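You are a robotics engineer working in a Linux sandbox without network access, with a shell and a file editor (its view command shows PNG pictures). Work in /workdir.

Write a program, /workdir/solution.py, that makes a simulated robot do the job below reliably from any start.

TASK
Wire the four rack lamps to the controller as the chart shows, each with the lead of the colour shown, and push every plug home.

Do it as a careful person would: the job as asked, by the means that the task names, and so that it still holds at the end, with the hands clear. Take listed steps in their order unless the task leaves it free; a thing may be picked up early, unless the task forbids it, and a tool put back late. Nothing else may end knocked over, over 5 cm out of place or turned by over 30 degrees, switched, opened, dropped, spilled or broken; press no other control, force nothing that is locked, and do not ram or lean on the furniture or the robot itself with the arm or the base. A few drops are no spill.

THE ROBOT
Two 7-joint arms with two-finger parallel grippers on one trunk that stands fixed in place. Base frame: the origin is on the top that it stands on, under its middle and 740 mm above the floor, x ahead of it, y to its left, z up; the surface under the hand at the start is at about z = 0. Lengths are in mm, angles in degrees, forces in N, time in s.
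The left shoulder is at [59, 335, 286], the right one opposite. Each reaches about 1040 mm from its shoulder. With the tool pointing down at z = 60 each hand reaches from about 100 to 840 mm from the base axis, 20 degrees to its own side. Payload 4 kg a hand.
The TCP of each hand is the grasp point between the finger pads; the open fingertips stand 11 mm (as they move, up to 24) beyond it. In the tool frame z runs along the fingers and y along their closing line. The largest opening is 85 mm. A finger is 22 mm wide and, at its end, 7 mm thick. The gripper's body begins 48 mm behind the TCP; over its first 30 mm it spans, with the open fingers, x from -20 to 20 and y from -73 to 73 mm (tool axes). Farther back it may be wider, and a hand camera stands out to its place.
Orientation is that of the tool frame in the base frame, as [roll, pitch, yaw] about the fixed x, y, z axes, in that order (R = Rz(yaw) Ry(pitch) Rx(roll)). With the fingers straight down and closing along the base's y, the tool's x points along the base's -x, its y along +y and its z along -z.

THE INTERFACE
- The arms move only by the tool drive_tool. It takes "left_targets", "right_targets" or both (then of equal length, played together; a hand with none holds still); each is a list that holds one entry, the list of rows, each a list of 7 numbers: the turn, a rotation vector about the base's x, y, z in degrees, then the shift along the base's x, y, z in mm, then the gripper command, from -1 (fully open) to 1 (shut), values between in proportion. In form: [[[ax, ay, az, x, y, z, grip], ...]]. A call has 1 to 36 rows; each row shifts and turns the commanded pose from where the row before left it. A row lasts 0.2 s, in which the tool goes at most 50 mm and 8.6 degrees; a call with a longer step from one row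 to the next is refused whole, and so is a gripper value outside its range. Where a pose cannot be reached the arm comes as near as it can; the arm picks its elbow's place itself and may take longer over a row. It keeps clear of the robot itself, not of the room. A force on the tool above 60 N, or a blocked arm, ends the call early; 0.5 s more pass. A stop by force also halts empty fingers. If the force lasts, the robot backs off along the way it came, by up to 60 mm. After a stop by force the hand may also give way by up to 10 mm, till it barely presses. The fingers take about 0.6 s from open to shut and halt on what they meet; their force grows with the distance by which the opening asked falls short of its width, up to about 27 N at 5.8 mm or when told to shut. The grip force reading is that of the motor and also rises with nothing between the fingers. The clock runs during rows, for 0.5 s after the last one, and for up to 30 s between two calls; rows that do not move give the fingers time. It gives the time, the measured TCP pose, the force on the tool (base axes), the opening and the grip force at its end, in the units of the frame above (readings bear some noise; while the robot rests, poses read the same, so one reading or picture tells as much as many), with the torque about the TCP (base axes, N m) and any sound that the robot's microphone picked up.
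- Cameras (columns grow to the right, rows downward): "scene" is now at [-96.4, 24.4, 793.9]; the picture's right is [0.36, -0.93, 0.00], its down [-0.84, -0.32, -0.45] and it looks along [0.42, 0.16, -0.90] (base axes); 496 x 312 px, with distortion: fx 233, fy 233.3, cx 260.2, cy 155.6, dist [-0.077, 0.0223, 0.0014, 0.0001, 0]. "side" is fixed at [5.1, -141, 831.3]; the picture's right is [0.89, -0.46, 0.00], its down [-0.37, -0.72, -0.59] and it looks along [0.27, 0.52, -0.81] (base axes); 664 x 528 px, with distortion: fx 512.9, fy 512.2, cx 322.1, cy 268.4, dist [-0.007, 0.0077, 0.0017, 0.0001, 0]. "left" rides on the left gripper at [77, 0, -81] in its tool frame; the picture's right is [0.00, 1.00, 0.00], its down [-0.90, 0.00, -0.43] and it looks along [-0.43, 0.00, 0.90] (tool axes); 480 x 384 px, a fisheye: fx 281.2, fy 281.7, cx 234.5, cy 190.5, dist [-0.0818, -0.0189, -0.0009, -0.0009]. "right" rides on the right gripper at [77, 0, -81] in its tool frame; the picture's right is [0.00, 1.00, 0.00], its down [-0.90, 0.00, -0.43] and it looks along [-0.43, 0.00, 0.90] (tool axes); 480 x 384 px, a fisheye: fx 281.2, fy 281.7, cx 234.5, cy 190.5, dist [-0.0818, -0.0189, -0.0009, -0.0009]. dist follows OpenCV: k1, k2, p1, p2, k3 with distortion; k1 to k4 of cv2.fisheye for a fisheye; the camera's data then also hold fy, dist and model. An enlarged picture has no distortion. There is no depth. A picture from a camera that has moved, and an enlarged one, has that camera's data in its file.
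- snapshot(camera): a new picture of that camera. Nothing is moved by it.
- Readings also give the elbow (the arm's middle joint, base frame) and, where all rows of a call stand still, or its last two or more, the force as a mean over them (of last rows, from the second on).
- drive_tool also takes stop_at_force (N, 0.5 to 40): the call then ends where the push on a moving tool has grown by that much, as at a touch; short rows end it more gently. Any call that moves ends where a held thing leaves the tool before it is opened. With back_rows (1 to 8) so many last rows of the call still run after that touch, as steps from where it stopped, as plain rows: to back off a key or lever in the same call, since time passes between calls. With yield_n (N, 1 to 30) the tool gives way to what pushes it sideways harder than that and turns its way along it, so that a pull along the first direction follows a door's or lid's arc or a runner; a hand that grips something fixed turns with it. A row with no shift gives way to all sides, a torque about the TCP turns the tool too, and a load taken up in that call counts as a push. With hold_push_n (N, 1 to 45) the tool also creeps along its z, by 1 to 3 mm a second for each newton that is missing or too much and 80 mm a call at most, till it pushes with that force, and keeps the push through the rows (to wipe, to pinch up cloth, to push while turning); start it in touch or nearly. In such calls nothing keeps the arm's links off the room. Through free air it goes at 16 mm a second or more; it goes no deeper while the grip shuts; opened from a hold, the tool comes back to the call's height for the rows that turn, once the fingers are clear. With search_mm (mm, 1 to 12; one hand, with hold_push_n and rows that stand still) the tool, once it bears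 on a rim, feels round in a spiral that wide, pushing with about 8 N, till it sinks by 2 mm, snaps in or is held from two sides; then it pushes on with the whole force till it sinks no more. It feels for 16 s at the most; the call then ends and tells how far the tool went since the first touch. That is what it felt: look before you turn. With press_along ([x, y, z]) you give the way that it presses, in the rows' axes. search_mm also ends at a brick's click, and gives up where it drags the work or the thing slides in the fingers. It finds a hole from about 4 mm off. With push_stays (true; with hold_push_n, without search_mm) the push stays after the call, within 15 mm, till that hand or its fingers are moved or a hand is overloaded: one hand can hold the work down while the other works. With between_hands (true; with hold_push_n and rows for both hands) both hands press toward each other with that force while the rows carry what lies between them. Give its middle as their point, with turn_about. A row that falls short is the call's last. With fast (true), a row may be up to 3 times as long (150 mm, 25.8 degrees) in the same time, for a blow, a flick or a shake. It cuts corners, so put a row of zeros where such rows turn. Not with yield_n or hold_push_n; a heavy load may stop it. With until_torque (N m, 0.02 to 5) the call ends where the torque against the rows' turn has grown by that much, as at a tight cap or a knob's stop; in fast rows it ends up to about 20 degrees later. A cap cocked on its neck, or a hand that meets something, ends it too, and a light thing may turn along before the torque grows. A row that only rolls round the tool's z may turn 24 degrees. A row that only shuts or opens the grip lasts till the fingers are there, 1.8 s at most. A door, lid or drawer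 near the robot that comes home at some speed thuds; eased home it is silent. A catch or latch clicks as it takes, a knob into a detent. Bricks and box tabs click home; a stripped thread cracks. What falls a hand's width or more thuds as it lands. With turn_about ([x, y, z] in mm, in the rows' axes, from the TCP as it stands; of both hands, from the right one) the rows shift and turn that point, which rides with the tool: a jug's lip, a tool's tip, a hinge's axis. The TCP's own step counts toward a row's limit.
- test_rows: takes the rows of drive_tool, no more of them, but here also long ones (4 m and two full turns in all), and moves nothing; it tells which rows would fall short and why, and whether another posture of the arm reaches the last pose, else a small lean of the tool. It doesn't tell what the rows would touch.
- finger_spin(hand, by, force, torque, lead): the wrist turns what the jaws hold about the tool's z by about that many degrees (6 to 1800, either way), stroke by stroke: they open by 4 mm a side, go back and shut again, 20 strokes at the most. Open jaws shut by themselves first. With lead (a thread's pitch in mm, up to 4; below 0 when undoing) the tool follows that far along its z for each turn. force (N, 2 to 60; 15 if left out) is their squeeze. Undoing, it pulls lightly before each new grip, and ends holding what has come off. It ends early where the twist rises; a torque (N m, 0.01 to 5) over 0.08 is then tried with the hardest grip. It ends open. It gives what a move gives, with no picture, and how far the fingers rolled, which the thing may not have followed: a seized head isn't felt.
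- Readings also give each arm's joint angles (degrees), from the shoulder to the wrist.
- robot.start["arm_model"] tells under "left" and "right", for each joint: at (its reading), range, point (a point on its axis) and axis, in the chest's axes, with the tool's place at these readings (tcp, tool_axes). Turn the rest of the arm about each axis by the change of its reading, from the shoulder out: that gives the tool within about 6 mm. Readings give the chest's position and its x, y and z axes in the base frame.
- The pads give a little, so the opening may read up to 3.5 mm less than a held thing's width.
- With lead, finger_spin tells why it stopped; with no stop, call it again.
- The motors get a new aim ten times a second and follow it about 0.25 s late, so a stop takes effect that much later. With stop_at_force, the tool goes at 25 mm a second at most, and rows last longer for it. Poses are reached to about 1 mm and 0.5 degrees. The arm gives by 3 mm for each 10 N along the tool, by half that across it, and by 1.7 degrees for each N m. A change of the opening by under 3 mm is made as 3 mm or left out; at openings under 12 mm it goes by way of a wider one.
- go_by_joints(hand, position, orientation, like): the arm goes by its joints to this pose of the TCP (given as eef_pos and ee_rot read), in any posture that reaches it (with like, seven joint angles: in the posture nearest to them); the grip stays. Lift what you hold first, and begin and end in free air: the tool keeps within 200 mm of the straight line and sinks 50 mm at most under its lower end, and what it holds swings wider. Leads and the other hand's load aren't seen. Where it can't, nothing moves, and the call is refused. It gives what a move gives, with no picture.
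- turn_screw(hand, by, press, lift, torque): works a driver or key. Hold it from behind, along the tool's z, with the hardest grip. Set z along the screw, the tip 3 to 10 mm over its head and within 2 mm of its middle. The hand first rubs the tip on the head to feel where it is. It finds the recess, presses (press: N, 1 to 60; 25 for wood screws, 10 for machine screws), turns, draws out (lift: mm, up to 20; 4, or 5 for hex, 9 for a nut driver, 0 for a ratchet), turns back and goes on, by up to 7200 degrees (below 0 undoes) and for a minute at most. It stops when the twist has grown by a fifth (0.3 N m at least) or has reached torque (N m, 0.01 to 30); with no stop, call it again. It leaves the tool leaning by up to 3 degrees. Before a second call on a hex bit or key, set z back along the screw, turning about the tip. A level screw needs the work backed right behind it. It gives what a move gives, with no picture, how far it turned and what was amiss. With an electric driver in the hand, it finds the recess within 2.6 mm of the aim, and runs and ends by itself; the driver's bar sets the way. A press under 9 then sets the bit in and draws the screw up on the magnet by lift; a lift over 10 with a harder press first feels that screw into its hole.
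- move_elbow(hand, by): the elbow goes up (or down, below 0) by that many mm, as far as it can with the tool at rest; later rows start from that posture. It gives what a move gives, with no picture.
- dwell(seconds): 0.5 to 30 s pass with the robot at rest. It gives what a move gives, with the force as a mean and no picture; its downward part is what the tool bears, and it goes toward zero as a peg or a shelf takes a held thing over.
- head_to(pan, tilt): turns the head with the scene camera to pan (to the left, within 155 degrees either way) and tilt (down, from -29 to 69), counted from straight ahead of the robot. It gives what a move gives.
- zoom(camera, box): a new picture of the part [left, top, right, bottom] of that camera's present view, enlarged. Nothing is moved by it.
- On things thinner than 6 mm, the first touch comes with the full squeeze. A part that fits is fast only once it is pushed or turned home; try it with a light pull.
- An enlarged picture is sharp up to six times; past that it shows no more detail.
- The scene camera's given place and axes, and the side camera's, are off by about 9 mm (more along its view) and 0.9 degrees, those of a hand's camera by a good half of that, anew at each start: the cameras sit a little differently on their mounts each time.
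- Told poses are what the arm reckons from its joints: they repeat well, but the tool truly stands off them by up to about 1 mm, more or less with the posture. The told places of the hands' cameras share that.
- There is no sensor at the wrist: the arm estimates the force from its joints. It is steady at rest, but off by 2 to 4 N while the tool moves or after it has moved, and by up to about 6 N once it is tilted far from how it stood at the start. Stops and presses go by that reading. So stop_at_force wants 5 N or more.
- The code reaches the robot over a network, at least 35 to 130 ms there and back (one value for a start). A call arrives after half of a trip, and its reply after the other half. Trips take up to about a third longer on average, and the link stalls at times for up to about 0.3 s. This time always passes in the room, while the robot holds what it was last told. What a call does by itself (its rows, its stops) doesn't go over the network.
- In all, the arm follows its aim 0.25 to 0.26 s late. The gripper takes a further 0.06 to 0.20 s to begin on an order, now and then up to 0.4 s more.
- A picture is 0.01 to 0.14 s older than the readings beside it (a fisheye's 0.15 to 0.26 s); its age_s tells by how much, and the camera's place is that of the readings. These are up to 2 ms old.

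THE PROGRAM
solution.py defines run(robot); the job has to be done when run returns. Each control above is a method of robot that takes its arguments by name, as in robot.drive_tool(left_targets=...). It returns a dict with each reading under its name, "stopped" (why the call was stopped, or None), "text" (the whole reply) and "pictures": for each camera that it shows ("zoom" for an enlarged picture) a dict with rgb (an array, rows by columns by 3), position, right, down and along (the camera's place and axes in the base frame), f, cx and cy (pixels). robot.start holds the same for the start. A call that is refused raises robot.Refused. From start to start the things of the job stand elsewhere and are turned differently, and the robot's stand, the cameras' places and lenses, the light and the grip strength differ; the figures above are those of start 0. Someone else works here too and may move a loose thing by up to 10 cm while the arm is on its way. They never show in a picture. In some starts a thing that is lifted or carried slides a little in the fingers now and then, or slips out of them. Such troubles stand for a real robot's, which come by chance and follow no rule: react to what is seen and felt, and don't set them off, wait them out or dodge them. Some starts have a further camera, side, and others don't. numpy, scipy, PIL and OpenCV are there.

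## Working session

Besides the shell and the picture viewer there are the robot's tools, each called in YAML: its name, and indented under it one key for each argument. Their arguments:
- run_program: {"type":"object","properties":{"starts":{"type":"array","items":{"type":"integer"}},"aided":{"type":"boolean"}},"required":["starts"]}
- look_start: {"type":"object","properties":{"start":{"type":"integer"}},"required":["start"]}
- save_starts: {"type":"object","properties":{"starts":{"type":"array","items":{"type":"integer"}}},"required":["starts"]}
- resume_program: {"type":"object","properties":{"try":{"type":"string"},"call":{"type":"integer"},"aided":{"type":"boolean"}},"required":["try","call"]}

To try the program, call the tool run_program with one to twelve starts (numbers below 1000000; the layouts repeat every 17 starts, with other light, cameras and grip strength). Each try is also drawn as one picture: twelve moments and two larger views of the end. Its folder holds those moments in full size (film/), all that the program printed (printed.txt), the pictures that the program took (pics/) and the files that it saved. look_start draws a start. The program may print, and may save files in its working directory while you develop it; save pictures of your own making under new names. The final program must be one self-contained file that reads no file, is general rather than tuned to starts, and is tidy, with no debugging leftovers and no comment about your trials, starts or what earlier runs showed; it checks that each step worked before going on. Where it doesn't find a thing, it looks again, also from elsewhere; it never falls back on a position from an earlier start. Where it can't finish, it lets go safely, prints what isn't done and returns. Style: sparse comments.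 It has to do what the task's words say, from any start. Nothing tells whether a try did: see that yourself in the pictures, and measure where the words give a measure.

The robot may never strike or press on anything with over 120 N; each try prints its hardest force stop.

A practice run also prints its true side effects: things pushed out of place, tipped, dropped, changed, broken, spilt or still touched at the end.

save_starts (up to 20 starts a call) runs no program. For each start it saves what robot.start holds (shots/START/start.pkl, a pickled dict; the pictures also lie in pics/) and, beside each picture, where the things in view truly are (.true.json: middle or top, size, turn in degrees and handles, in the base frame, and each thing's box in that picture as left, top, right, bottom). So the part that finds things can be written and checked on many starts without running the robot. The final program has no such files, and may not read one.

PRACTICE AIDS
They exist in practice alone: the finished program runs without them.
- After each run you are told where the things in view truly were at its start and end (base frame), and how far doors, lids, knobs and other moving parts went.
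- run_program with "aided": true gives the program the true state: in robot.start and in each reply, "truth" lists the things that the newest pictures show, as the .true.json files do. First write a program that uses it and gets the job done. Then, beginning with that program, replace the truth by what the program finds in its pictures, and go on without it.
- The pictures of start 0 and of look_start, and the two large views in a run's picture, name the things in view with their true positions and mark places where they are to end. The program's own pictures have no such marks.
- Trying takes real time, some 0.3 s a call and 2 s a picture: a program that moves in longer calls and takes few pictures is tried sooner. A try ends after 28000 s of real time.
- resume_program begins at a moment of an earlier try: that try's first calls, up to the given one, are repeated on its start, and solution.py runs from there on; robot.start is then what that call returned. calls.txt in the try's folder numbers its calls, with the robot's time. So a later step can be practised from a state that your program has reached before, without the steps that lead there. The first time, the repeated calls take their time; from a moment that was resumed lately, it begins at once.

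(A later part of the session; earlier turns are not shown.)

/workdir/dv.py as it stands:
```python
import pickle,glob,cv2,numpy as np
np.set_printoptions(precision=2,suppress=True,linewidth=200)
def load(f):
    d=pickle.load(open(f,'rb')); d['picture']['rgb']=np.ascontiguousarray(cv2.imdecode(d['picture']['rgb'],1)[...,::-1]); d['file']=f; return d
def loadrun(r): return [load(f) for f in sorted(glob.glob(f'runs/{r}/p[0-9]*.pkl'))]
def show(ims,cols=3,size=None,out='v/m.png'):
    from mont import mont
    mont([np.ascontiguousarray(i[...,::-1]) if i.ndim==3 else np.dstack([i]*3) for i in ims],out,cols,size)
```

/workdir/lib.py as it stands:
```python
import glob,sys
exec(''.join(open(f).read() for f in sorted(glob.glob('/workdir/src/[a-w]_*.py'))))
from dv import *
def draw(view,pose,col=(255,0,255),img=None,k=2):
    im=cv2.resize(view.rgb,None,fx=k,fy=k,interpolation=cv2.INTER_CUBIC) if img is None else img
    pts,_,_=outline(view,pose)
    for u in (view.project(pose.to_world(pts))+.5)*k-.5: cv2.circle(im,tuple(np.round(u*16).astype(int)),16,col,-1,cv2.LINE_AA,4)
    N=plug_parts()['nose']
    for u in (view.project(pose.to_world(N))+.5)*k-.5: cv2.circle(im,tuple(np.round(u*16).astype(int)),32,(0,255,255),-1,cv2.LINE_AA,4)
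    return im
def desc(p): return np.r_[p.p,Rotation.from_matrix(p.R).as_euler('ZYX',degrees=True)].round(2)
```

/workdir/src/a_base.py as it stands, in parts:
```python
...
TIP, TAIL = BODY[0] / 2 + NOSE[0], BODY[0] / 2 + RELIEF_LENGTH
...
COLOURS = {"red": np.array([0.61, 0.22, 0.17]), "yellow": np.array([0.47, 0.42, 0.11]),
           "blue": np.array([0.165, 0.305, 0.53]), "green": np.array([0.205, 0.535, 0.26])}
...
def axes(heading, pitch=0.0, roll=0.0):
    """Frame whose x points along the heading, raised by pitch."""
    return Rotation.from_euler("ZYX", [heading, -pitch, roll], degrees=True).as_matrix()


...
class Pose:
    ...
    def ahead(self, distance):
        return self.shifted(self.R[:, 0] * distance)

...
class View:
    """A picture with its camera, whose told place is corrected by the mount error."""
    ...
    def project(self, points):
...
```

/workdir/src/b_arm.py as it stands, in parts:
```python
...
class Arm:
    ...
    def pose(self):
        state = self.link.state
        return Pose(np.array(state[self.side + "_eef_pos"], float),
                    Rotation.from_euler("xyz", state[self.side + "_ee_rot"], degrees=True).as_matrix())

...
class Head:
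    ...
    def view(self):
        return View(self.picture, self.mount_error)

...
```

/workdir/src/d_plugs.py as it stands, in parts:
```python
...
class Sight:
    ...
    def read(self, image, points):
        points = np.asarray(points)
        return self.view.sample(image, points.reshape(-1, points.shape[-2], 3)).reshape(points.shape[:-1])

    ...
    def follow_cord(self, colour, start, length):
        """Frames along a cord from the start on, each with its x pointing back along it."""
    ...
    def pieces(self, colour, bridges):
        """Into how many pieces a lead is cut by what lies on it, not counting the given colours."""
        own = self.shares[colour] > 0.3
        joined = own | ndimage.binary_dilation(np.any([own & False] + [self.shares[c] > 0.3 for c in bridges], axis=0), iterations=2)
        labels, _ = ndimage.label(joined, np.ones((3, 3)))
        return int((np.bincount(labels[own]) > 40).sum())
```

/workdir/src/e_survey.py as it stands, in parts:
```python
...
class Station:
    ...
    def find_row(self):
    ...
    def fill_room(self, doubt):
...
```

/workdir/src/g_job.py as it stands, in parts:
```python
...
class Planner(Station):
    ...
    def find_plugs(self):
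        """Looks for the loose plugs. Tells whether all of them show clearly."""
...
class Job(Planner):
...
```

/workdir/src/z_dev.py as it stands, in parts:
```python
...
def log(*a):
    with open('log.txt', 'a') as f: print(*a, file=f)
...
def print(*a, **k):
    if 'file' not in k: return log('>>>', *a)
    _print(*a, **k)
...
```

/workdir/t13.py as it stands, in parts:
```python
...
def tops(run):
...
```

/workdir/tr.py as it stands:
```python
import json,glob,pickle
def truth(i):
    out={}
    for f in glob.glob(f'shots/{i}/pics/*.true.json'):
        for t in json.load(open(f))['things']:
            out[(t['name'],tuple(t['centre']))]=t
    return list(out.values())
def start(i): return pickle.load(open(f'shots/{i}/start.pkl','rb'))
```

```bash
cd /workdir && cat > rp.py <<'E'
"""offline Job at the k-th top view of a run"""
import lib,re,time
from lib import *
lib.log=lambda *a: print(*a) if VERB[0] else None; lib.desc=desc
VERB=[True]
from tr import start
import t13
def job(run,k,close=0):
    s=int(run.split('start')[1])%17; L=open(f'runs/{run}/log.txt').read().split('\n')
    T,yc=t13.tops(run); ns=T[k][0]; D=[load(f'runs/{run}/p{n:03d}.pkl') for n in ns]
    class R: Refused=Exception
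    R.start=start(s); J=Job(R); J.find_row()
    sv=[l for l in L if l.startswith('SURVEY')][0]; S=re.findall(r"\('(\w)', ([\d.]+), (-?[\d.]+), ([\d.]+)\)",sv); P=np.array([x[1:] for x in S],float)
    for b,p in zip(J.boxes,(P[0],P[1],P[2:6].mean(0),P[6],P[7])): b.pose=Pose(p,np.eye(3))
    for so,x in zip(J.sockets,S): so.colour={c[0]:c for c in COLOURS}[x[0]]
    J.fill_room(0.); J.bench=dict(D[0]['bench']); J.link.state.update(D[0]['state']); J.working=[]
    for a in J.arms: a.aim=a.pose
    after=[]; n=0
    for l in L:
        m=re.match(r'\s+#(\d+) (\w+) (\w+)',l)
        if m: n=int(m[1])
        if n<ns[0] and l.startswith('  check'):
            for so in J.sockets:
                if str(so) in l: so.plugged=float(l.split(']')[1].split()[0])>.35
        if m and n>ns[-1] and m[2]=='zoom' and m[3]!='scene': after.append((n,m[3]))
    it=itertools.cycle([View(d['picture'],d['err']) for d in D]); J.head.look=lambda *a: next(it)
    J.head.picture=D[0]['picture']; J.head.mount_error=D[0]['err']; J.find_plugs(); J.after=after; J.run=run
    return J
def closer(J,i=0):
    n,side=J.after[i]; d=load(f'runs/{J.run}/p{n:03d}.pkl'); J.link.state.update(d['state']); J.bench.update(d['bench'])
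    arm=[a for a in J.arms if a.side==side][0]; arm.aim=arm.pose; J.working=[arm]; arm.look=lambda *a: View(d['picture'],d['err'])
    return arm
E
cat > t18.py <<'E'
from rp import *
ims=[]
VERB[0]=False
for run,k in (('012_start0',0),('012_start4',0),('012_start8',0),('012_start12',0),('012_start8',2),('012_start0',7)):
    J=job(run,k); top=J.sights[0]; im=top.view.rgb.copy()
    for p in J.plugs:
        fr=top.follow_cord(p.colour,Pose(p.pose.ahead(-TAIL).p,axes(p.pose.heading)),700)
        o=[q for q in J.plugs if q is not p and q.colour==p.colour]
        d=[np.linalg.norm(f.p[:2]-o[0].pose.ahead(-TAIL).p[:2]) for f in fr] if o else [0]
        P=np.array([f.p for f in fr]); sh=np.linalg.norm(P[14:]-P[:-14],axis=1)
        others=[c for c in COLOURS if c!=p.colour]
        print(run,k,p.colour,len(fr),'L',np.argmin(d)*6+2*TAIL,round(min(d)),'apex',(np.argmin(sh)+7)*6+TAIL,round(sh.min()), 'pieces',top.pieces(p.colour,[]),top.pieces(p.colour,others),[top.pieces(p.colour,[c]) for c in others])
        for f in fr[:48]: cv2.circle(im,tuple(top.view.project(f.p).round().astype(int)),1,(255,0,255),-1)
    ims.append(im)
show(ims,2)
E
python3 t18.py
```

```text
012_start0 0 red 102 L 610.0 2 apex 302.0 47 pieces 2 2 [2, 2, 2]
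012_start0 0 red 102 L 610.0 3 apex 314.0 47 pieces 2 2 [2, 2, 2]
012_start0 0 yellow 99 L 610.0 3 apex 302.0 47 pieces 4 2 [4, 4, 2]
012_start0 0 yellow 100 L 604.0 4 apex 302.0 48 pieces 4 2 [4, 4, 2]
012_start0 0 blue 117 L 610.0 1 apex 308.0 49 pieces 2 2 [2, 2, 2]
012_start0 0 blue 117 L 610.0 2 apex 632.0 3 pieces 2 2 [2, 2, 2]
012_start0 0 green 101 L 616.0 1 apex 302.0 47 pieces 1 1 [1, 1, 1]
012_start0 0 green 101 L 616.0 2 apex 308.0 47 pieces 1 1 [1, 1, 1]
012_start4 0 red 102 L 610.0 4 apex 302.0 47 pieces 2 2 [2, 2, 2]
012_start4 0 red 117 L 610.0 3 apex 308.0 47 pieces 2 2 [2, 2, 2]
012_start4 0 yellow 43 L 52.0 43 apex 122.0 83 pieces 3 3 [3, 3, 3]
012_start4 0 yellow 40 L 58.0 42 apex 218.0 83 pieces 3 3 [3, 3, 3]
012_start4 0 blue 117 L 706.0 4 apex 632.0 4 pieces 1 1 [1, 1, 1]
012_start4 0 blue 101 L 610.0 2 apex 308.0 48 pieces 1 1 [1, 1, 1]
012_start4 0 green 101 L 616.0 1 apex 314.0 48 pieces 1 1 [1, 1, 1]
012_start4 0 green 101 L 616.0 0 apex 308.0 47 pieces 1 1 [1, 1, 1]
012_start8 0 red 42 L 64.0 43 apex 200.0 83 pieces 4 2 [4, 2, 4]
012_start8 0 red 49 L 52.0 45 apex 272.0 72 pieces 4 2 [4, 2, 4]
012_start8 0 yellow 101 L 610.0 4 apex 302.0 47 pieces 5 2 [5, 5, 2]
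012_start8 0 yellow 117 L 610.0 2 apex 656.0 46 pieces 5 2 [5, 5, 2]
012_start8 0 blue 101 L 610.0 5 apex 308.0 52 pieces 2 1 [1, 2, 2]
012_start8 0 blue 101 L 610.0 5 apex 302.0 52 pieces 2 1 [1, 2, 2]
012_start8 0 green 117 L 616.0 1 apex 302.0 49 pieces 2 1 [2, 1, 2]
012_start8 0 green 101 L 616.0 1 apex 308.0 48 pieces 2 1 [2, 1, 2]
012_start12 0 red 101 L 610.0 4 apex 308.0 47 pieces 2 2 [2, 2, 2]
012_start12 0 red 103 L 610.0 3 apex 302.0 47 pieces 2 2 [2, 2, 2]
012_start12 0 yellow 100 L 604.0 3 apex 296.0 47 pieces 2 2 [2, 2, 2]
012_start12 0 yellow 100 L 604.0 4 apex 302.0 47 pieces 2 2 [2, 2, 2]
012_start12 0 blue 110 L 610.0 1 apex 302.0 48 pieces 2 2 [2, 2, 2]
012_start12 0 blue 117 L 706.0 2 apex 632.0 5 pieces 2 2 [2, 2, 2]
012_start12 0 green 117 L 616.0 3 apex 638.0 4 pieces 1 1 [1, 1, 1]
012_start12 0 green 117 L 616.0 1 apex 644.0 46 pieces 1 1 [1, 1, 1]
012_start8 2 red 101 L 610.0 1 apex 308.0 48 pieces 3 2 [3, 2, 3]
012_start8 2 red 106 L 610.0 2 apex 302.0 48 pieces 3 2 [3, 2, 3]
012_start8 2 yellow 99 L 610.0 3 apex 308.0 49 pieces 8 2 [7, 4, 5]
012_start8 2 yellow 101 L 610.0 4 apex 302.0 50 pieces 8 2 [7, 4, 5]
012_start8 2 green 102 L 616.0 2 apex 308.0 49 pieces 4 1 [4, 2, 1]
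012_start8 2 green 101 L 616.0 1 apex 314.0 49 pieces 4 1 [4, 2, 1]
012_start0 7 red 34 L 76.0 50 apex 182.0 83 pieces 5 2 [3, 5, 2]
012_start0 7 red 51 L 52.0 56 apex 284.0 60 pieces 5 2 [3, 5, 2]
012_start0 7 yellow 39 L 52.0 68 apex 176.0 82 pieces 5 2 [5, 5, 4]
012_start0 7 yellow 32 L 88.0 55 apex 164.0 83 pieces 5 2 [5, 5, 4]
```

View /workdir/v/m.png

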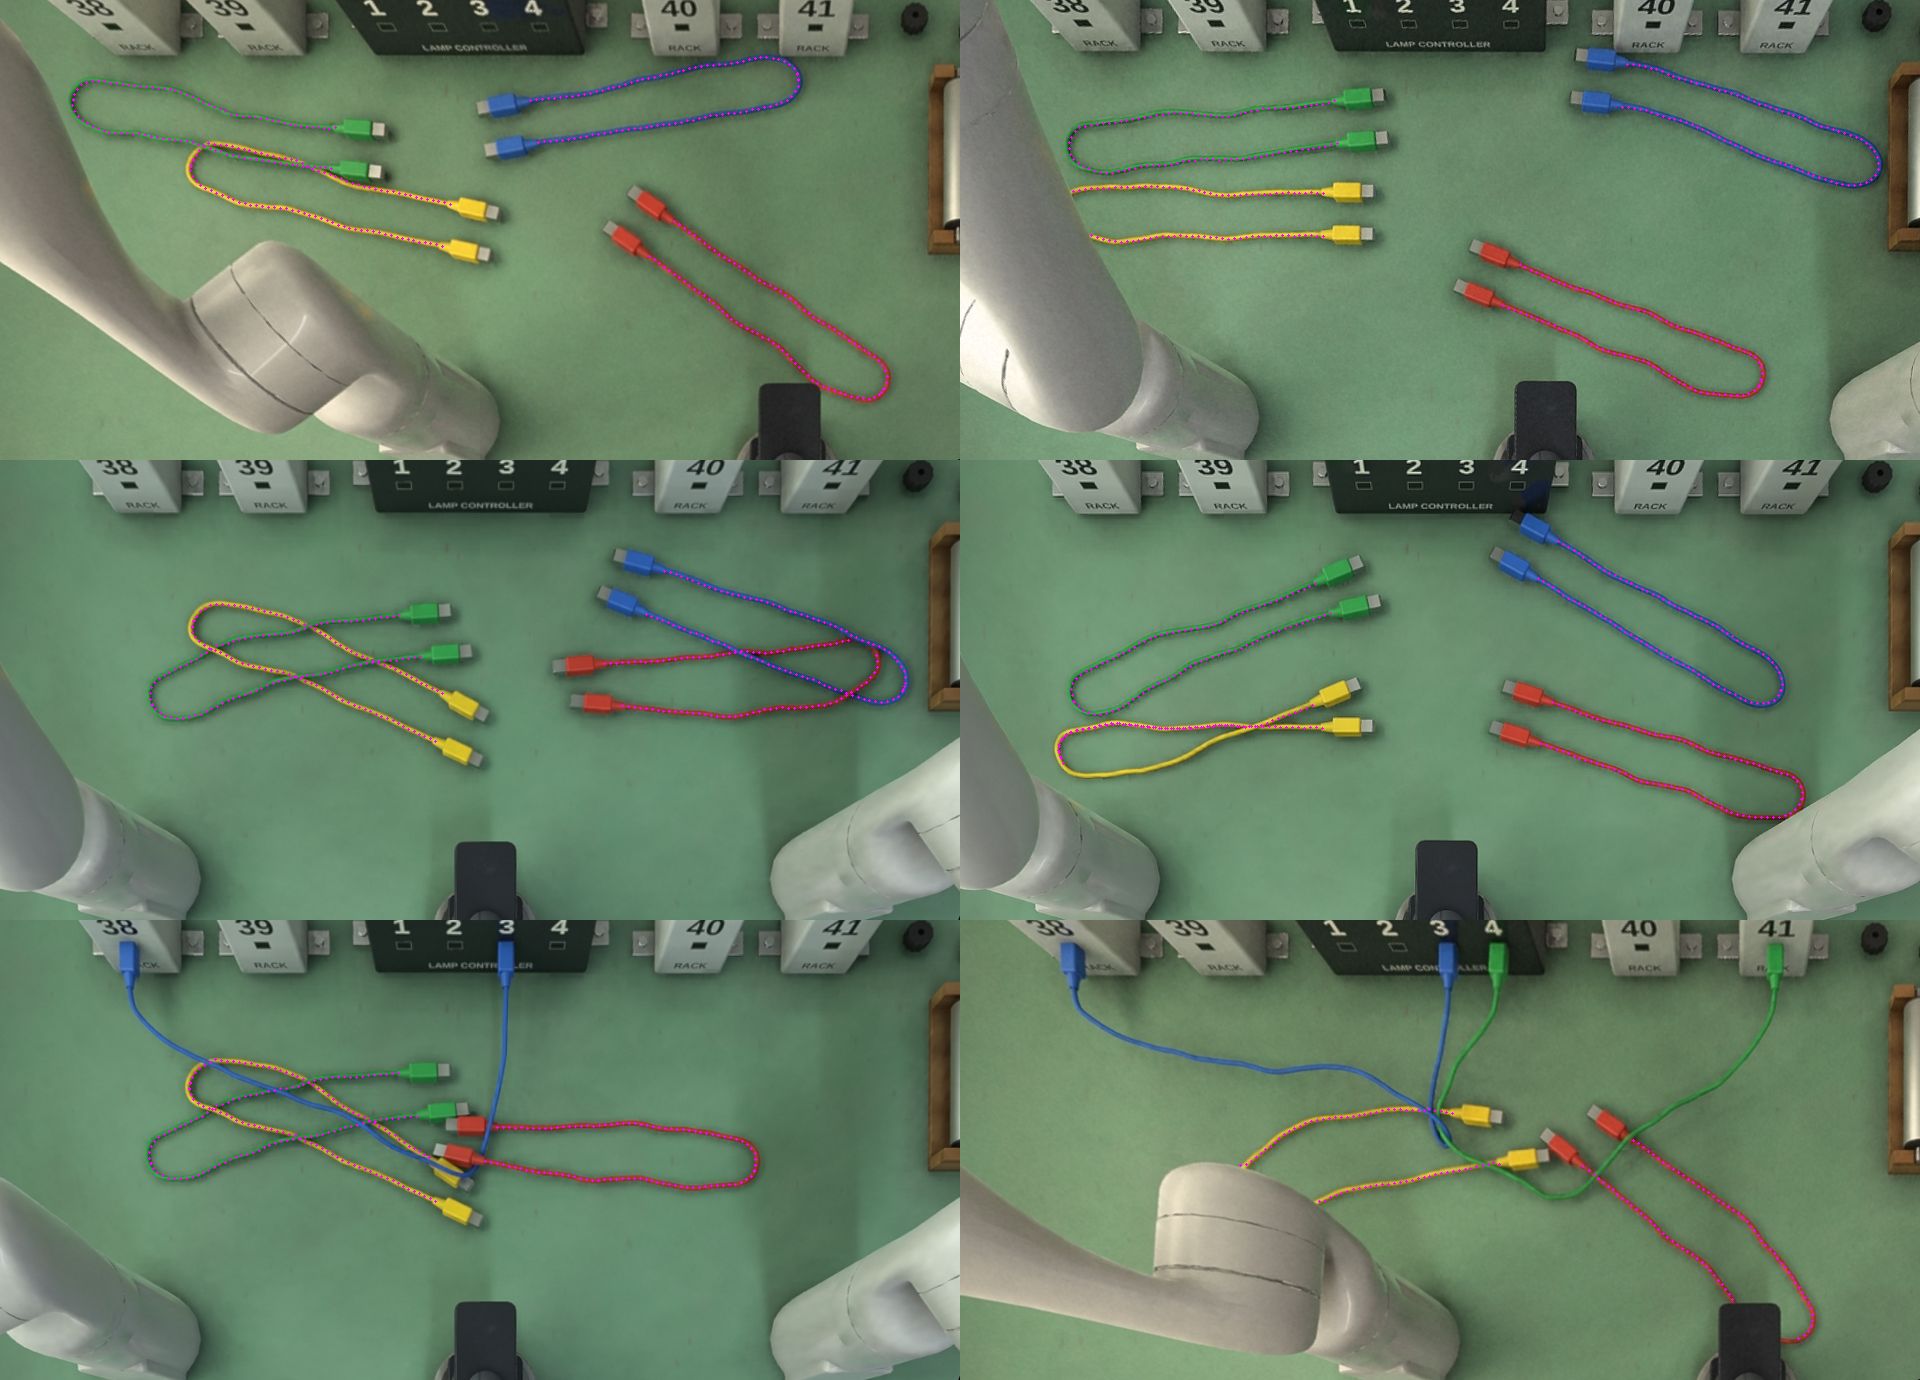

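```bash
cd /workdir && ls && wc -l src/* && cat src/a_base.py src/b_arm.py
```

```text
build.sh
dv.py
he7.npy
kin.py
lg.sh
lib.py
m1.py
m2.py
mont.py
old
pics
pu.py
rp.py
runs
shots
solution.py
src
start0
t1.py
t10.py
t11.py
t12.py
t13.py
t14.py
t15.py
t16.py
t17.py
t18.py
t2.py
t3.py
t4.py
t5.py
t6.py
t6b.py
t7.py
t8.py
t9.py
tr.py
v
x2.py
x3.py
x4.py
x5.py
x6.py
x7.py
xlib.py
  200 src/a_base.py
  323 src/b_arm.py
  149 src/c_rack.py
  259 src/d_plugs.py
  222 src/e_survey.py
  112 src/f_grasp.py
  458 src/g_job.py
   40 src/z_dev.py
 1763 total
"""Wires the rack lamps to the controller as the wiring chart shows.

Lengths are in mm, angles in degrees. A plug's frame lies in the middle of its body,
with x towards the nose and z up. A socket's frame lies in its mouth, with x inwards.
"""
import collections
import contextlib
import functools
import itertools
from dataclasses import dataclass

import cv2
import numpy as np
from scipy import ndimage, optimize
from scipy.spatial.transform import Rotation

UP = np.array([0.0, 0.0, 1.0])
FINGERS_DOWN = np.diag([-1.0, 1.0, -1.0])

# Sizes of the parts.
BODY = np.array([28.0, 15.0, 14.0])
BODY_ROUNDING = 2.3
NOSE = np.array([13.0, 12.0, 8.0])
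RELIEF_LENGTH, RELIEF_RADII = 12.0, (5.2, 3.4)
CORD_RADIUS = 2.25
TIP, TAIL = BODY[0] / 2 + NOSE[0], BODY[0] / 2 + RELIEF_LENGTH
MOUTH = np.array([13.0, 9.0])
SOCKET_HEIGHT = 45.0
PORT_PITCH = 48.0
DOME_HEIGHT = 105.0
BOX_HEIGHT, LAMP_WIDTH, CONTROLLER_WIDTH = 86.0, 64.0, 206.0

TRAVEL_HEIGHT = 190.0
CARRY_HEIGHT = 75.0
CORD_STEP = 6.0
STIFF_LENGTH = 65.0  # pinched within this of its middle, a plug follows the fingers
NO_WAY = 1000.0

# Colours, as shares of red, green and blue.
BENCH_COLOUR = np.array([0.298, 0.397, 0.305])
COLOURS = {"red": np.array([0.61, 0.22, 0.17]), "yellow": np.array([0.47, 0.42, 0.11]),
           "blue": np.array([0.165, 0.305, 0.53]), "green": np.array([0.205, 0.535, 0.26])}


class Trouble(Exception):
    """A step did not work."""


# ---------------------------------------------------------------- geometry

def unit(v):
    return v / np.linalg.norm(v, axis=-1, keepdims=True)


def wrap(angle):
    return (angle + 180.0) % 360.0 - 180.0


def turn(rotvec):
    return Rotation.from_rotvec(rotvec, degrees=True).as_matrix()


def rotvec(matrix):
    return Rotation.from_matrix(matrix).as_rotvec(degrees=True)


def axes(heading, pitch=0.0, roll=0.0):
    """Frame whose x points along the heading, raised by pitch."""
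    return Rotation.from_euler("ZYX", [heading, -pitch, roll], degrees=True).as_matrix()


def hand_axes(heading, tilt=0.0, lean=0.0):
    """Fingers down, camera behind; tilt swings the tips forward, lean to the left."""
    return axes(heading, 0.0, lean) @ axes(0.0, tilt) @ FINGERS_DOWN


def heading_of(v):
    v = np.asarray(v)
    return np.degrees(np.arctan2(v[..., 1], v[..., 0]))


def direction(heading):
    angle = np.radians(heading)
    return np.stack([np.cos(angle), np.sin(angle), np.zeros_like(angle)], axis=-1)


@dataclass
class Pose:
    p: np.ndarray
    R: np.ndarray

    def __matmul__(self, other):
        return Pose(self.p + self.R @ other.p, self.R @ other.R)

    def inverse(self):
        return Pose(-self.R.T @ self.p, self.R.T)

    def to_world(self, points):
        return np.asarray(points, float) @ self.R.T + self.p

    def to_local(self, points):
        return (np.asarray(points, float) - self.p) @ self.R

    def shifted(self, d):
        return Pose(self.p + d, self.R)

    def ahead(self, distance):
        return self.shifted(self.R[:, 0] * distance)

    def at_height(self, z):
        return Pose(np.array([self.p[0], self.p[1], z]), self.R)

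    @property
    def heading(self):
        return heading_of(self.R[:, 0])

    @property
    def pitch(self):
        return np.degrees(np.arcsin(self.R[2, 0]))


def between(start, targets, step=15.0, angle=4.0):
    """Evenly spaced poses along straight moves from start through the targets."""
    poses = []
    for target in targets:
        shift, spin = target.p - start.p, rotvec(target.R @ start.R.T)
        n = int(max(np.linalg.norm(shift) / step, np.linalg.norm(spin) / angle)) + 1
        poses += [Pose(start.p + shift * k / n, turn(spin * k / n) @ start.R) for k in range(1, n + 1)]
        start = target
    return poses


def box_corners(pose, half):
    return pose.to_world(np.array(list(itertools.product((-1, 1), repeat=3))) * half)


def box_distance(points, pose, half):
    d = np.abs(pose.to_local(points)) - half
    return np.linalg.norm(np.maximum(d, 0), axis=-1) + np.minimum(d.max(axis=-1), 0)


# ---------------------------------------------------------------- cameras

class View:
    """A picture with its camera, whose told place is corrected by the mount error."""

    def __init__(self, picture, error=np.zeros(6), pose=None):
        self.picture = picture
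        self.rgb = picture["rgb"]
        told = np.column_stack([picture[k] for k in ("right", "down", "along")])
        self.told = pose or Pose(np.array(picture["position"], float), turn(rotvec(told)))
        self.correct(error)
        self.focal = np.array([picture["f"], picture.get("fy", picture["f"])])
        self.centre = np.array([picture["cx"], picture["cy"]])
        self.size = np.array(self.rgb.shape[1::-1])

    def correct(self, error):
        self.pose = self.told @ Pose(error[:3], turn(error[3:]))

    def project(self, points):
        c = self.pose.to_local(points)
        xy = c[..., :2] / np.maximum(c[..., 2:], 1e-3)
        r = np.maximum(np.linalg.norm(xy, axis=-1, keepdims=True), 1e-9)
        k = self.picture.get("dist")
        if self.picture.get("model") == "fisheye":
            t = np.minimum(np.arctan(r), 1.3)
            xy = xy / r * t * (1 + k[0] * t ** 2 + k[1] * t ** 4 + k[2] * t ** 6 + k[3] * t ** 8)
        elif k is not None:
            xy = xy * (1 + k[0] * r ** 2 + k[1] * r ** 4 + k[4] * r ** 6)
        return xy * self.focal + self.centre

    def rays(self, pixels):
        xy = (np.asarray(pixels, float) - self.centre) / self.focal
        k = self.picture.get("dist")
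        if k is not None:
            undo = cv2.fisheye.undistortPoints if self.picture["model"] == "fisheye" else cv2.undistortPoints
            xy = undo(xy.reshape(-1, 1, 2), np.eye(3), np.asarray(k, float)).reshape(xy.shape)
        return unit(np.concatenate([xy, np.ones_like(xy[..., :1])], axis=-1)) @ self.pose.R.T

    def at_height(self, pixels, z):
        d = self.rays(pixels)
        return self.pose.p + d * (z - self.pose.p[2]) / np.minimum(d[..., 2:], -1e-6)

    def sees(self, points, margin=0.0):
        uv = self.project(points)
        return np.all((uv >= margin) & (uv <= self.size - 1 - margin), axis=-1)

    def sample(self, image, points):
        uv = np.clip(self.project(points), -10, 3000).astype(np.float32)
        return cv2.remap(image, uv[..., 0], uv[..., 1], cv2.INTER_LINEAR)

    def box_round(self, points, margin=0.0):
        """The part of the picture that holds the points."""
        uv = np.clip(self.project(points), 0, self.size - 1)
        low, high = uv.min(axis=0), uv.max(axis=0)
        half = np.minimum(np.maximum((high - low) / 2 + margin, self.size / 12), (self.size - 1) / 2)
        middle = np.clip((low + high) / 2, half, self.size - 1 - half)
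        return [float(v) for v in (*(middle - half), *(middle + half))]


# ---------------------------------------------------------------- arms

@functools.cache
def hand_outline(gap):
    """Points on the outside of the hand, in the tool frame."""
    tip, inner = np.sqrt(57.5 ** 2 - (gap / 2 - 5.7) ** 2) - 33.0, gap / 2
    profile = np.array([(11, inner + 7.5, tip), (11, inner + 7.5, tip - 13), (11, inner + 14, tip - 19),
                        (12, inner + 17, tip - 34), (19, inner + 32, tip - 48), (20, 67, -60), (22, 67, -80)])
    along = np.linspace(0, len(profile) - 1, 19)
    profile = np.column_stack([np.interp(along, range(len(profile)), c) for c in profile.T])
    points = [profile * [sx, sy, 1] for sx in (-1, 0, 1) for sy in (-1, 1)]
    points += [[(sx * 11, sy * inner, tip) for sx in (-1, 0, 1) for sy in (-1, 1)]]
    points += [[(sx * 20, sy * 15, z) for sx in (-1, 1) for sy in (-1, 0, 1) for z in (-25, -45, -65)]]
    ring = np.radians(np.arange(0, 360, 30))
    points += [np.column_stack([r * np.cos(ring), r * np.sin(ring), np.full(12, z)])
               for r, z in ((42, -78), (62, -100), (62, -130), (50, -180), (50, -240), (55, -310))]
    points += [np.array(list(itertools.product((62, 83, 104), (-17, 0, 17), (-73, -112))))]
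    return np.vstack(points).astype(float)


class Kinematics:
    """The arm's joints, for many postures at once."""

    def __init__(self, model, chest):
        self.zero = np.array(model["at"], float)
        self.limits = np.array(model["range"], float)
        self.points = chest.to_world(model["point"])
        self.axes = unit(np.array(model["axis"])) @ chest.R.T
        self.tool = chest @ Pose(np.array(model["tcp"]), turn(rotvec(np.array(model["tool_axes"]).T)))
        self.shoulder = self.points[1]
        self.wrist = self.tool.to_local(self.points[5])
        self.cross = np.array([np.cross(np.eye(3), a) for a in self.axes])

    def forward(self, q):
        R, t = np.tile(np.eye(3), (len(q), 1, 1)), np.zeros((len(q), 3))
        points, spins = [], []
        for angle, point, axis, K in zip(np.radians(q - self.zero).T, self.points, self.axes, self.cross):
            points.append(R @ point + t)
            spins.append(R @ axis)
            a = angle[:, None, None]
            R = R @ (np.eye(3) + np.sin(a) * K + (1 - np.cos(a)) * (K @ K))
            t = points[-1] - R @ point
        return R @ self.tool.p + t, R @ self.tool.R, np.stack(points, 1), np.stack(spins, 1)

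    def step(self, q, pose):
        """One least-motion step towards the pose, which is how the arm itself follows rows."""
        p, R, points, spins = self.forward(q)
        J = np.concatenate([np.cross(spins, p[:, None] - points) / 300, spins], axis=2)
        error = np.hstack([(pose.p - p) / 300, np.radians(rotvec(pose.R @ R.transpose(0, 2, 1)))])
        dq = np.degrees(J @ np.linalg.solve(J.transpose(0, 2, 1) @ J + 1e-4 * np.eye(6), error[..., None]))[..., 0]
        dq /= np.maximum(np.abs(dq).max(axis=1, keepdims=True) / 25, 1)
        return q + dq, 300 * np.linalg.norm(error, axis=1)

    def postures(self, pose, count=120):
        low, high = np.array([[-90, 5, -70, 50, -180, -90, -180], [90, 60, 70, 135, 180, 90, 180]])
        q = np.random.default_rng(0).uniform(low, high, (count, 7))
        for _ in range(24):
            q, miss = self.step(q, pose)
        q = wrap(q)
        return q[(miss < 0.5) & np.all((q > self.limits[:, 0]) & (q < self.limits[:, 1]), axis=1)]


class Room:
    """What the hands keep clear of: the boxes, the chart behind them and the wall at the bench's left end."""

    def __init__(self):
        self.boxes = []
        self.front = 380.0
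        self.middle = 100.0
        self.left_bound = 550.0

    def parking(self, side):
        return np.array([460.0, max(430, self.middle + 330) if side == "left" else -430, 390.0])

    def clearance(self, points, boxes=()):
        """Least distance to the fixed things, over the last axis of points."""
        back = np.maximum(self.front + 75 + 0.55 * points[..., 2] - points[..., 0], points[..., 2] - 290)
        distances = [back, self.left_bound + 20 - points[..., 1]]
        distances += [box_distance(points, *box) for box in (*self.boxes, *boxes)]
        return np.min(distances, axis=0).min(axis=-1)


class Arm:
    def __init__(self, link, room, side):
        self.link, self.room, self.side = link, room, side
        start = link.state
        chest = Pose(np.array(start["chest position"], float), np.array(start["chest axes"], float).T)
        self.kinematics = Kinematics(start["arm_model"][side], chest)
        self.aim = self.pose
        self.opening = self.gap
        self.lens = start["pictures"][side]
        self.mount = self.pose.inverse() @ View(self.lens).pose
        self.mount_error = np.zeros(6)

    @property
    def pose(self):
        state = self.link.state
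        return Pose(np.array(state[self.side + "_eef_pos"], float),
                    Rotation.from_euler("xyz", state[self.side + "_ee_rot"], degrees=True).as_matrix())

    @property
    def joints(self):
        return np.array(self.link.state[self.side + "_joint angles"], float)

    @property
    def gap(self):
        return self.link.state[self.side + "_finger_gap"]

    @property
    def force(self):
        return np.array(self.link.state[self.side + "_force"], float)

    # ---- moving

    def play(self, poses, rest=0, **options):
        """Drives through the poses, one a row. Tells whether the rows ran to their end."""
        grip = float(np.clip(1 - self.opening / 42.5, -1, 1))
        poses = between(self.aim, poses, 48.0, 8.4)
        poses += [poses[-1] if poses else self.aim] * rest
        for first in range(0, len(poses), 36):
            part = [self.aim, *poses[first:first + 36]]
            rows = [[*map(float, rotvec(b.R @ a.R.T)), *map(float, b.p - a.p), grip] for a, b in itertools.pairwise(part)]
            reply = self.link.call("drive_tool", **{self.side + "_targets": [rows]}, **options)
            if reply["stopped"] or "out of reach" in reply["text"]:
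                self.aim = self.pose
                return False
            self.aim = part[-1]
        return True

    def move(self, *targets, step=35.0, rest=0, **options):
        return self.play(between(self.aim, targets, step, 7.0), rest, **options)

    def go(self, *targets, **options):
        if not self.move(*targets, **options):
            raise Trouble(f"the {self.side} hand did not get where it was going")

    def settle(self, target):
        """Comes to rest right at the target, in free air."""
        self.go(target, rest=2)
        self.aim = self.pose
        if np.linalg.norm(self.aim.p - target.p) > 0.5:
            self.go(target, rest=2)

    def set_gap(self, gap):
        self.opening = gap
        self.play([], rest=2)

    def rise(self):
        """Draws the fingers out along their length and goes up to where the hand can travel."""
        if self.aim.p[2] < TRAVEL_HEIGHT - 1:
            out = self.aim.shifted(-self.aim.R[:, 2] * np.clip(110 - self.aim.p[2], 0, 50))
            if not self.move(out, out.at_height(TRAVEL_HEIGHT)):
                self.retreat()

    def retreat(self):
        """Gets out of a tight posture, towards the space ahead of the chest."""
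        place = np.array([330.0, 0.3 * self.kinematics.shoulder[1], TRAVEL_HEIGHT + 40])
        self.move(Pose(place, self.aim.R), stop_at_force=15)

    def travel(self, targets):
        """Goes over the first target and down to it, in a posture that suits the later ones."""
        self.rise()
        targets = [targets[0].at_height(max(targets[0].p[2], TRAVEL_HEIGHT)), *targets]
        if not self.take_posture(targets):
            self.retreat()
            if not self.take_posture(targets):
                raise Trouble(f"the {self.side} hand finds no way")
        self.go(*targets[:2], rest=2)

    def take_posture(self, targets):
        """Swings to the first target if that eases the way on. Tells whether the way can now be followed."""
        direct = self.way_cost(targets)
        q, cost = self.best_postures(targets)
        cost = cost + np.abs(q - self.joints).max(axis=1, initial=0) / 120
        for k in np.argsort(cost)[:25]:
            if cost[k] > min(direct - 2, NO_WAY / 2):
                break
            if self.swing_is_clear(q[k]) and self.swing(targets[0], q[k]):
                break
        return self.way_cost(targets) < NO_WAY / 2

    def swing(self, pose, q):
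        angles = Rotation.from_matrix(pose.R).as_euler("xyz", degrees=True)
        try:
            reply = self.link.call("go_by_joints", hand=self.side, position=pose.p.tolist(),
                                   orientation=angles.tolist(), like=q.tolist())
        except Trouble:
            return False
        arrived = not reply["stopped"] and np.linalg.norm(self.pose.p - pose.p) < 4
        self.aim = pose if arrived else self.pose
        if not arrived:
            raise Trouble(f"the {self.side} arm was stopped on its way")
        return True

    def park(self):
        self.rise()
        poses = [Pose(self.room.parking(self.side), hand_axes(heading)) for heading in range(-150, 181, 30)]
        costs = [self.way_cost([pose]) for pose in poses]
        self.travel([poses[np.argmin(costs) if min(costs) < NO_WAY / 2 else 5]])

    # ---- what the arm can do

    def room_for_wrist(self, wrists):
        """How far wrists are from meeting the other arm, which is parked."""
        upper_arm = self.kinematics.shoulder[:2] * [1, -1.04] + [40, 0]
        hand = self.room.parking("right" if self.side == "left" else "left")[:2]
        return np.minimum(np.linalg.norm(wrists[:, :2] - upper_arm, axis=1) - 175,
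                          np.linalg.norm(wrists[:, :2] - hand, axis=1) - 150)

    def reaches(self, wrists):
        """A quick test of places for the wrist."""
        distance = np.linalg.norm(wrists - self.kinematics.shoulder, axis=1)
        return (distance > 248) & (distance < 728) & (self.room_for_wrist(wrists) > 12)

    def spans(self, targets):
        return self.reaches(np.array([t.to_world(self.kinematics.wrist) for t in targets])).all()

    def strain(self, q):
        """Cost of postures: near a joint's end, with the elbow swung aside, or short of room."""
        low, high = self.kinematics.limits.T
        margin = np.minimum(q - low, high - q)
        margin[:, 3] = np.minimum(2.5 * (high[3] - q[:, 3]), q[:, 3] - 12)
        joints = self.kinematics.forward(q)[2]
        shoulder, elbow, wrist = self.kinematics.shoulder, joints[:, 3], joints[:, 5]
        pole = np.hypot(np.maximum(elbow[:, 0], 0), elbow[:, 1])
        room = np.stack([elbow[:, 2] - 400, self.room.left_bound - 70 - elbow[:, 1], elbow[:, 1] + 600,
                         elbow[:, 0] + 40, pole - 130, self.room_for_wrist(wrist)], axis=1) / 3
        margin = np.hstack([margin, room])
        aside = (unit(np.cross(wrist - shoulder, UP)) * (elbow - shoulder)).sum(axis=1)
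        return (np.maximum(22 - margin, 0) ** 2).sum(axis=1) / 60 + (aside / 170) ** 2 + NO_WAY * (margin < 4).any(axis=1)

    def follow(self, q, start, targets):
        """The cost of following the targets from each of the postures."""
        worst, travel, step = np.zeros(len(q)), np.zeros(len(q)), self.kinematics.step
        for pose in between(start, targets, 25.0, 6.0):
            before = q
            q, miss = step(step(step(q, pose)[0], pose)[0], pose)
            swing = np.abs(q - before).max(axis=1)
            worst = np.maximum(worst, self.strain(q) + NO_WAY * (miss > 1) + np.maximum(swing - 9, 0))
            travel += swing
            if worst.min() > NO_WAY / 2:
                break
        return worst + travel / 200

    def way_cost(self, targets):
        return float(self.follow(self.joints[None], self.aim, targets)[0])

    def best_postures(self, targets):
        """Postures at the first target with the cost of going on through the others."""
        q = self.kinematics.postures(targets[0]) if self.spans(targets) else np.zeros((0, 7))
        return q, self.follow(q, targets[0], targets) if len(q) else np.zeros(0)

    def least_cost(self, targets):
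        return float(self.best_postures(targets)[1].min(initial=NO_WAY))

    def swing_is_clear(self, q):
        way = self.joints + np.linspace(0, 1, 24)[:, None] * (q - self.joints)
        p, R, joints, _ = self.kinematics.forward(way)
        points = np.einsum("nij,kj->nki", R, hand_outline(self.opening)) + p[:, None]
        low = min(points[0, :, 2].min(), points[-1, :, 2].min(), 150.0) - 25
        clear = self.room.clearance(points)
        elbow = joints[:, 3]
        return (points[..., 2].min() > low and clear.min() > min(clear[0], clear[-1], 40.0) - 10
                and elbow[:, 1].max() < max(self.room.left_bound - 70, elbow[0, 1] + 5) and elbow[:, 2].min() > 400)

    def is_at(self, pose, distance, angle):
        return np.linalg.norm(self.aim.p - pose.p) < distance and np.linalg.norm(rotvec(pose.R @ self.aim.R.T)) < angle

    def look(self, points, margin=5.0):
        """An enlarged picture of the points."""
        box = View(self.lens, self.mount_error, self.pose @ self.mount).box_round(points, margin)
        return View(self.link.call("zoom", camera=self.side, box=box)["pictures"]["zoom"], self.mount_error)


class Head:
    def __init__(self, link):
        self.link = link
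        self.picture = link.state["pictures"]["scene"]
        self.mount_error = np.zeros(6)

    @property
    def view(self):
        return View(self.picture, self.mount_error)

    def turn_to(self, pan, tilt):
        self.link.call("head_to", pan=float(pan), tilt=float(tilt))
        self.picture = self.link.call("snapshot", camera="scene")["pictures"]["scene"]

    def look(self, points, margin=2.0):
        box = self.view.box_round(points, margin)
        return View(self.link.call("zoom", camera="scene", box=box)["pictures"]["zoom"], self.mount_error)

    def top_view(self, low, high):
        """The bench between two corners, a millimetre to a pixel, put together from enlarged pictures."""
        x, y = np.meshgrid(np.arange(high[0], low[0], -1.0), np.arange(high[1], low[1], -1.0), indexing="ij")
        points, rgb = np.dstack([x, y, np.zeros(x.shape)]), np.zeros((*x.shape, 3), np.uint8)
        halves = [(slice(0, n // 2), slice(n // 2, n)) for n in x.shape]
        for part in itertools.product(*halves):
            view = self.look(points[part][::10, ::10].reshape(-1, 3), 4.0)
            rgb[part] = view.sample(view.rgb, points[part])
        eye = self.view.pose.p
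        return View({"rgb": rgb, "position": eye, "right": (0, -1, 0), "down": (-1, 0, 0), "along": (0, 0, -1),
                     "f": eye[2], "cx": high[1] - eye[1], "cy": high[0] - eye[0]})


class Link:
    """The robot, its newest readings and what it has heard."""

    def __init__(self, robot):
        self.robot = robot
        self.state = dict(robot.start)
        self.heard = []

    def call(self, name, **arguments):
        try:
            reply = getattr(self.robot, name)(**arguments)
        except self.robot.Refused as refusal:
            raise Trouble(f"{name} was refused ({refusal})") from refusal
        self.state.update(reply)
        self.heard += [line for line in reply["text"].splitlines() if line.startswith("heard")]
        return reply
```

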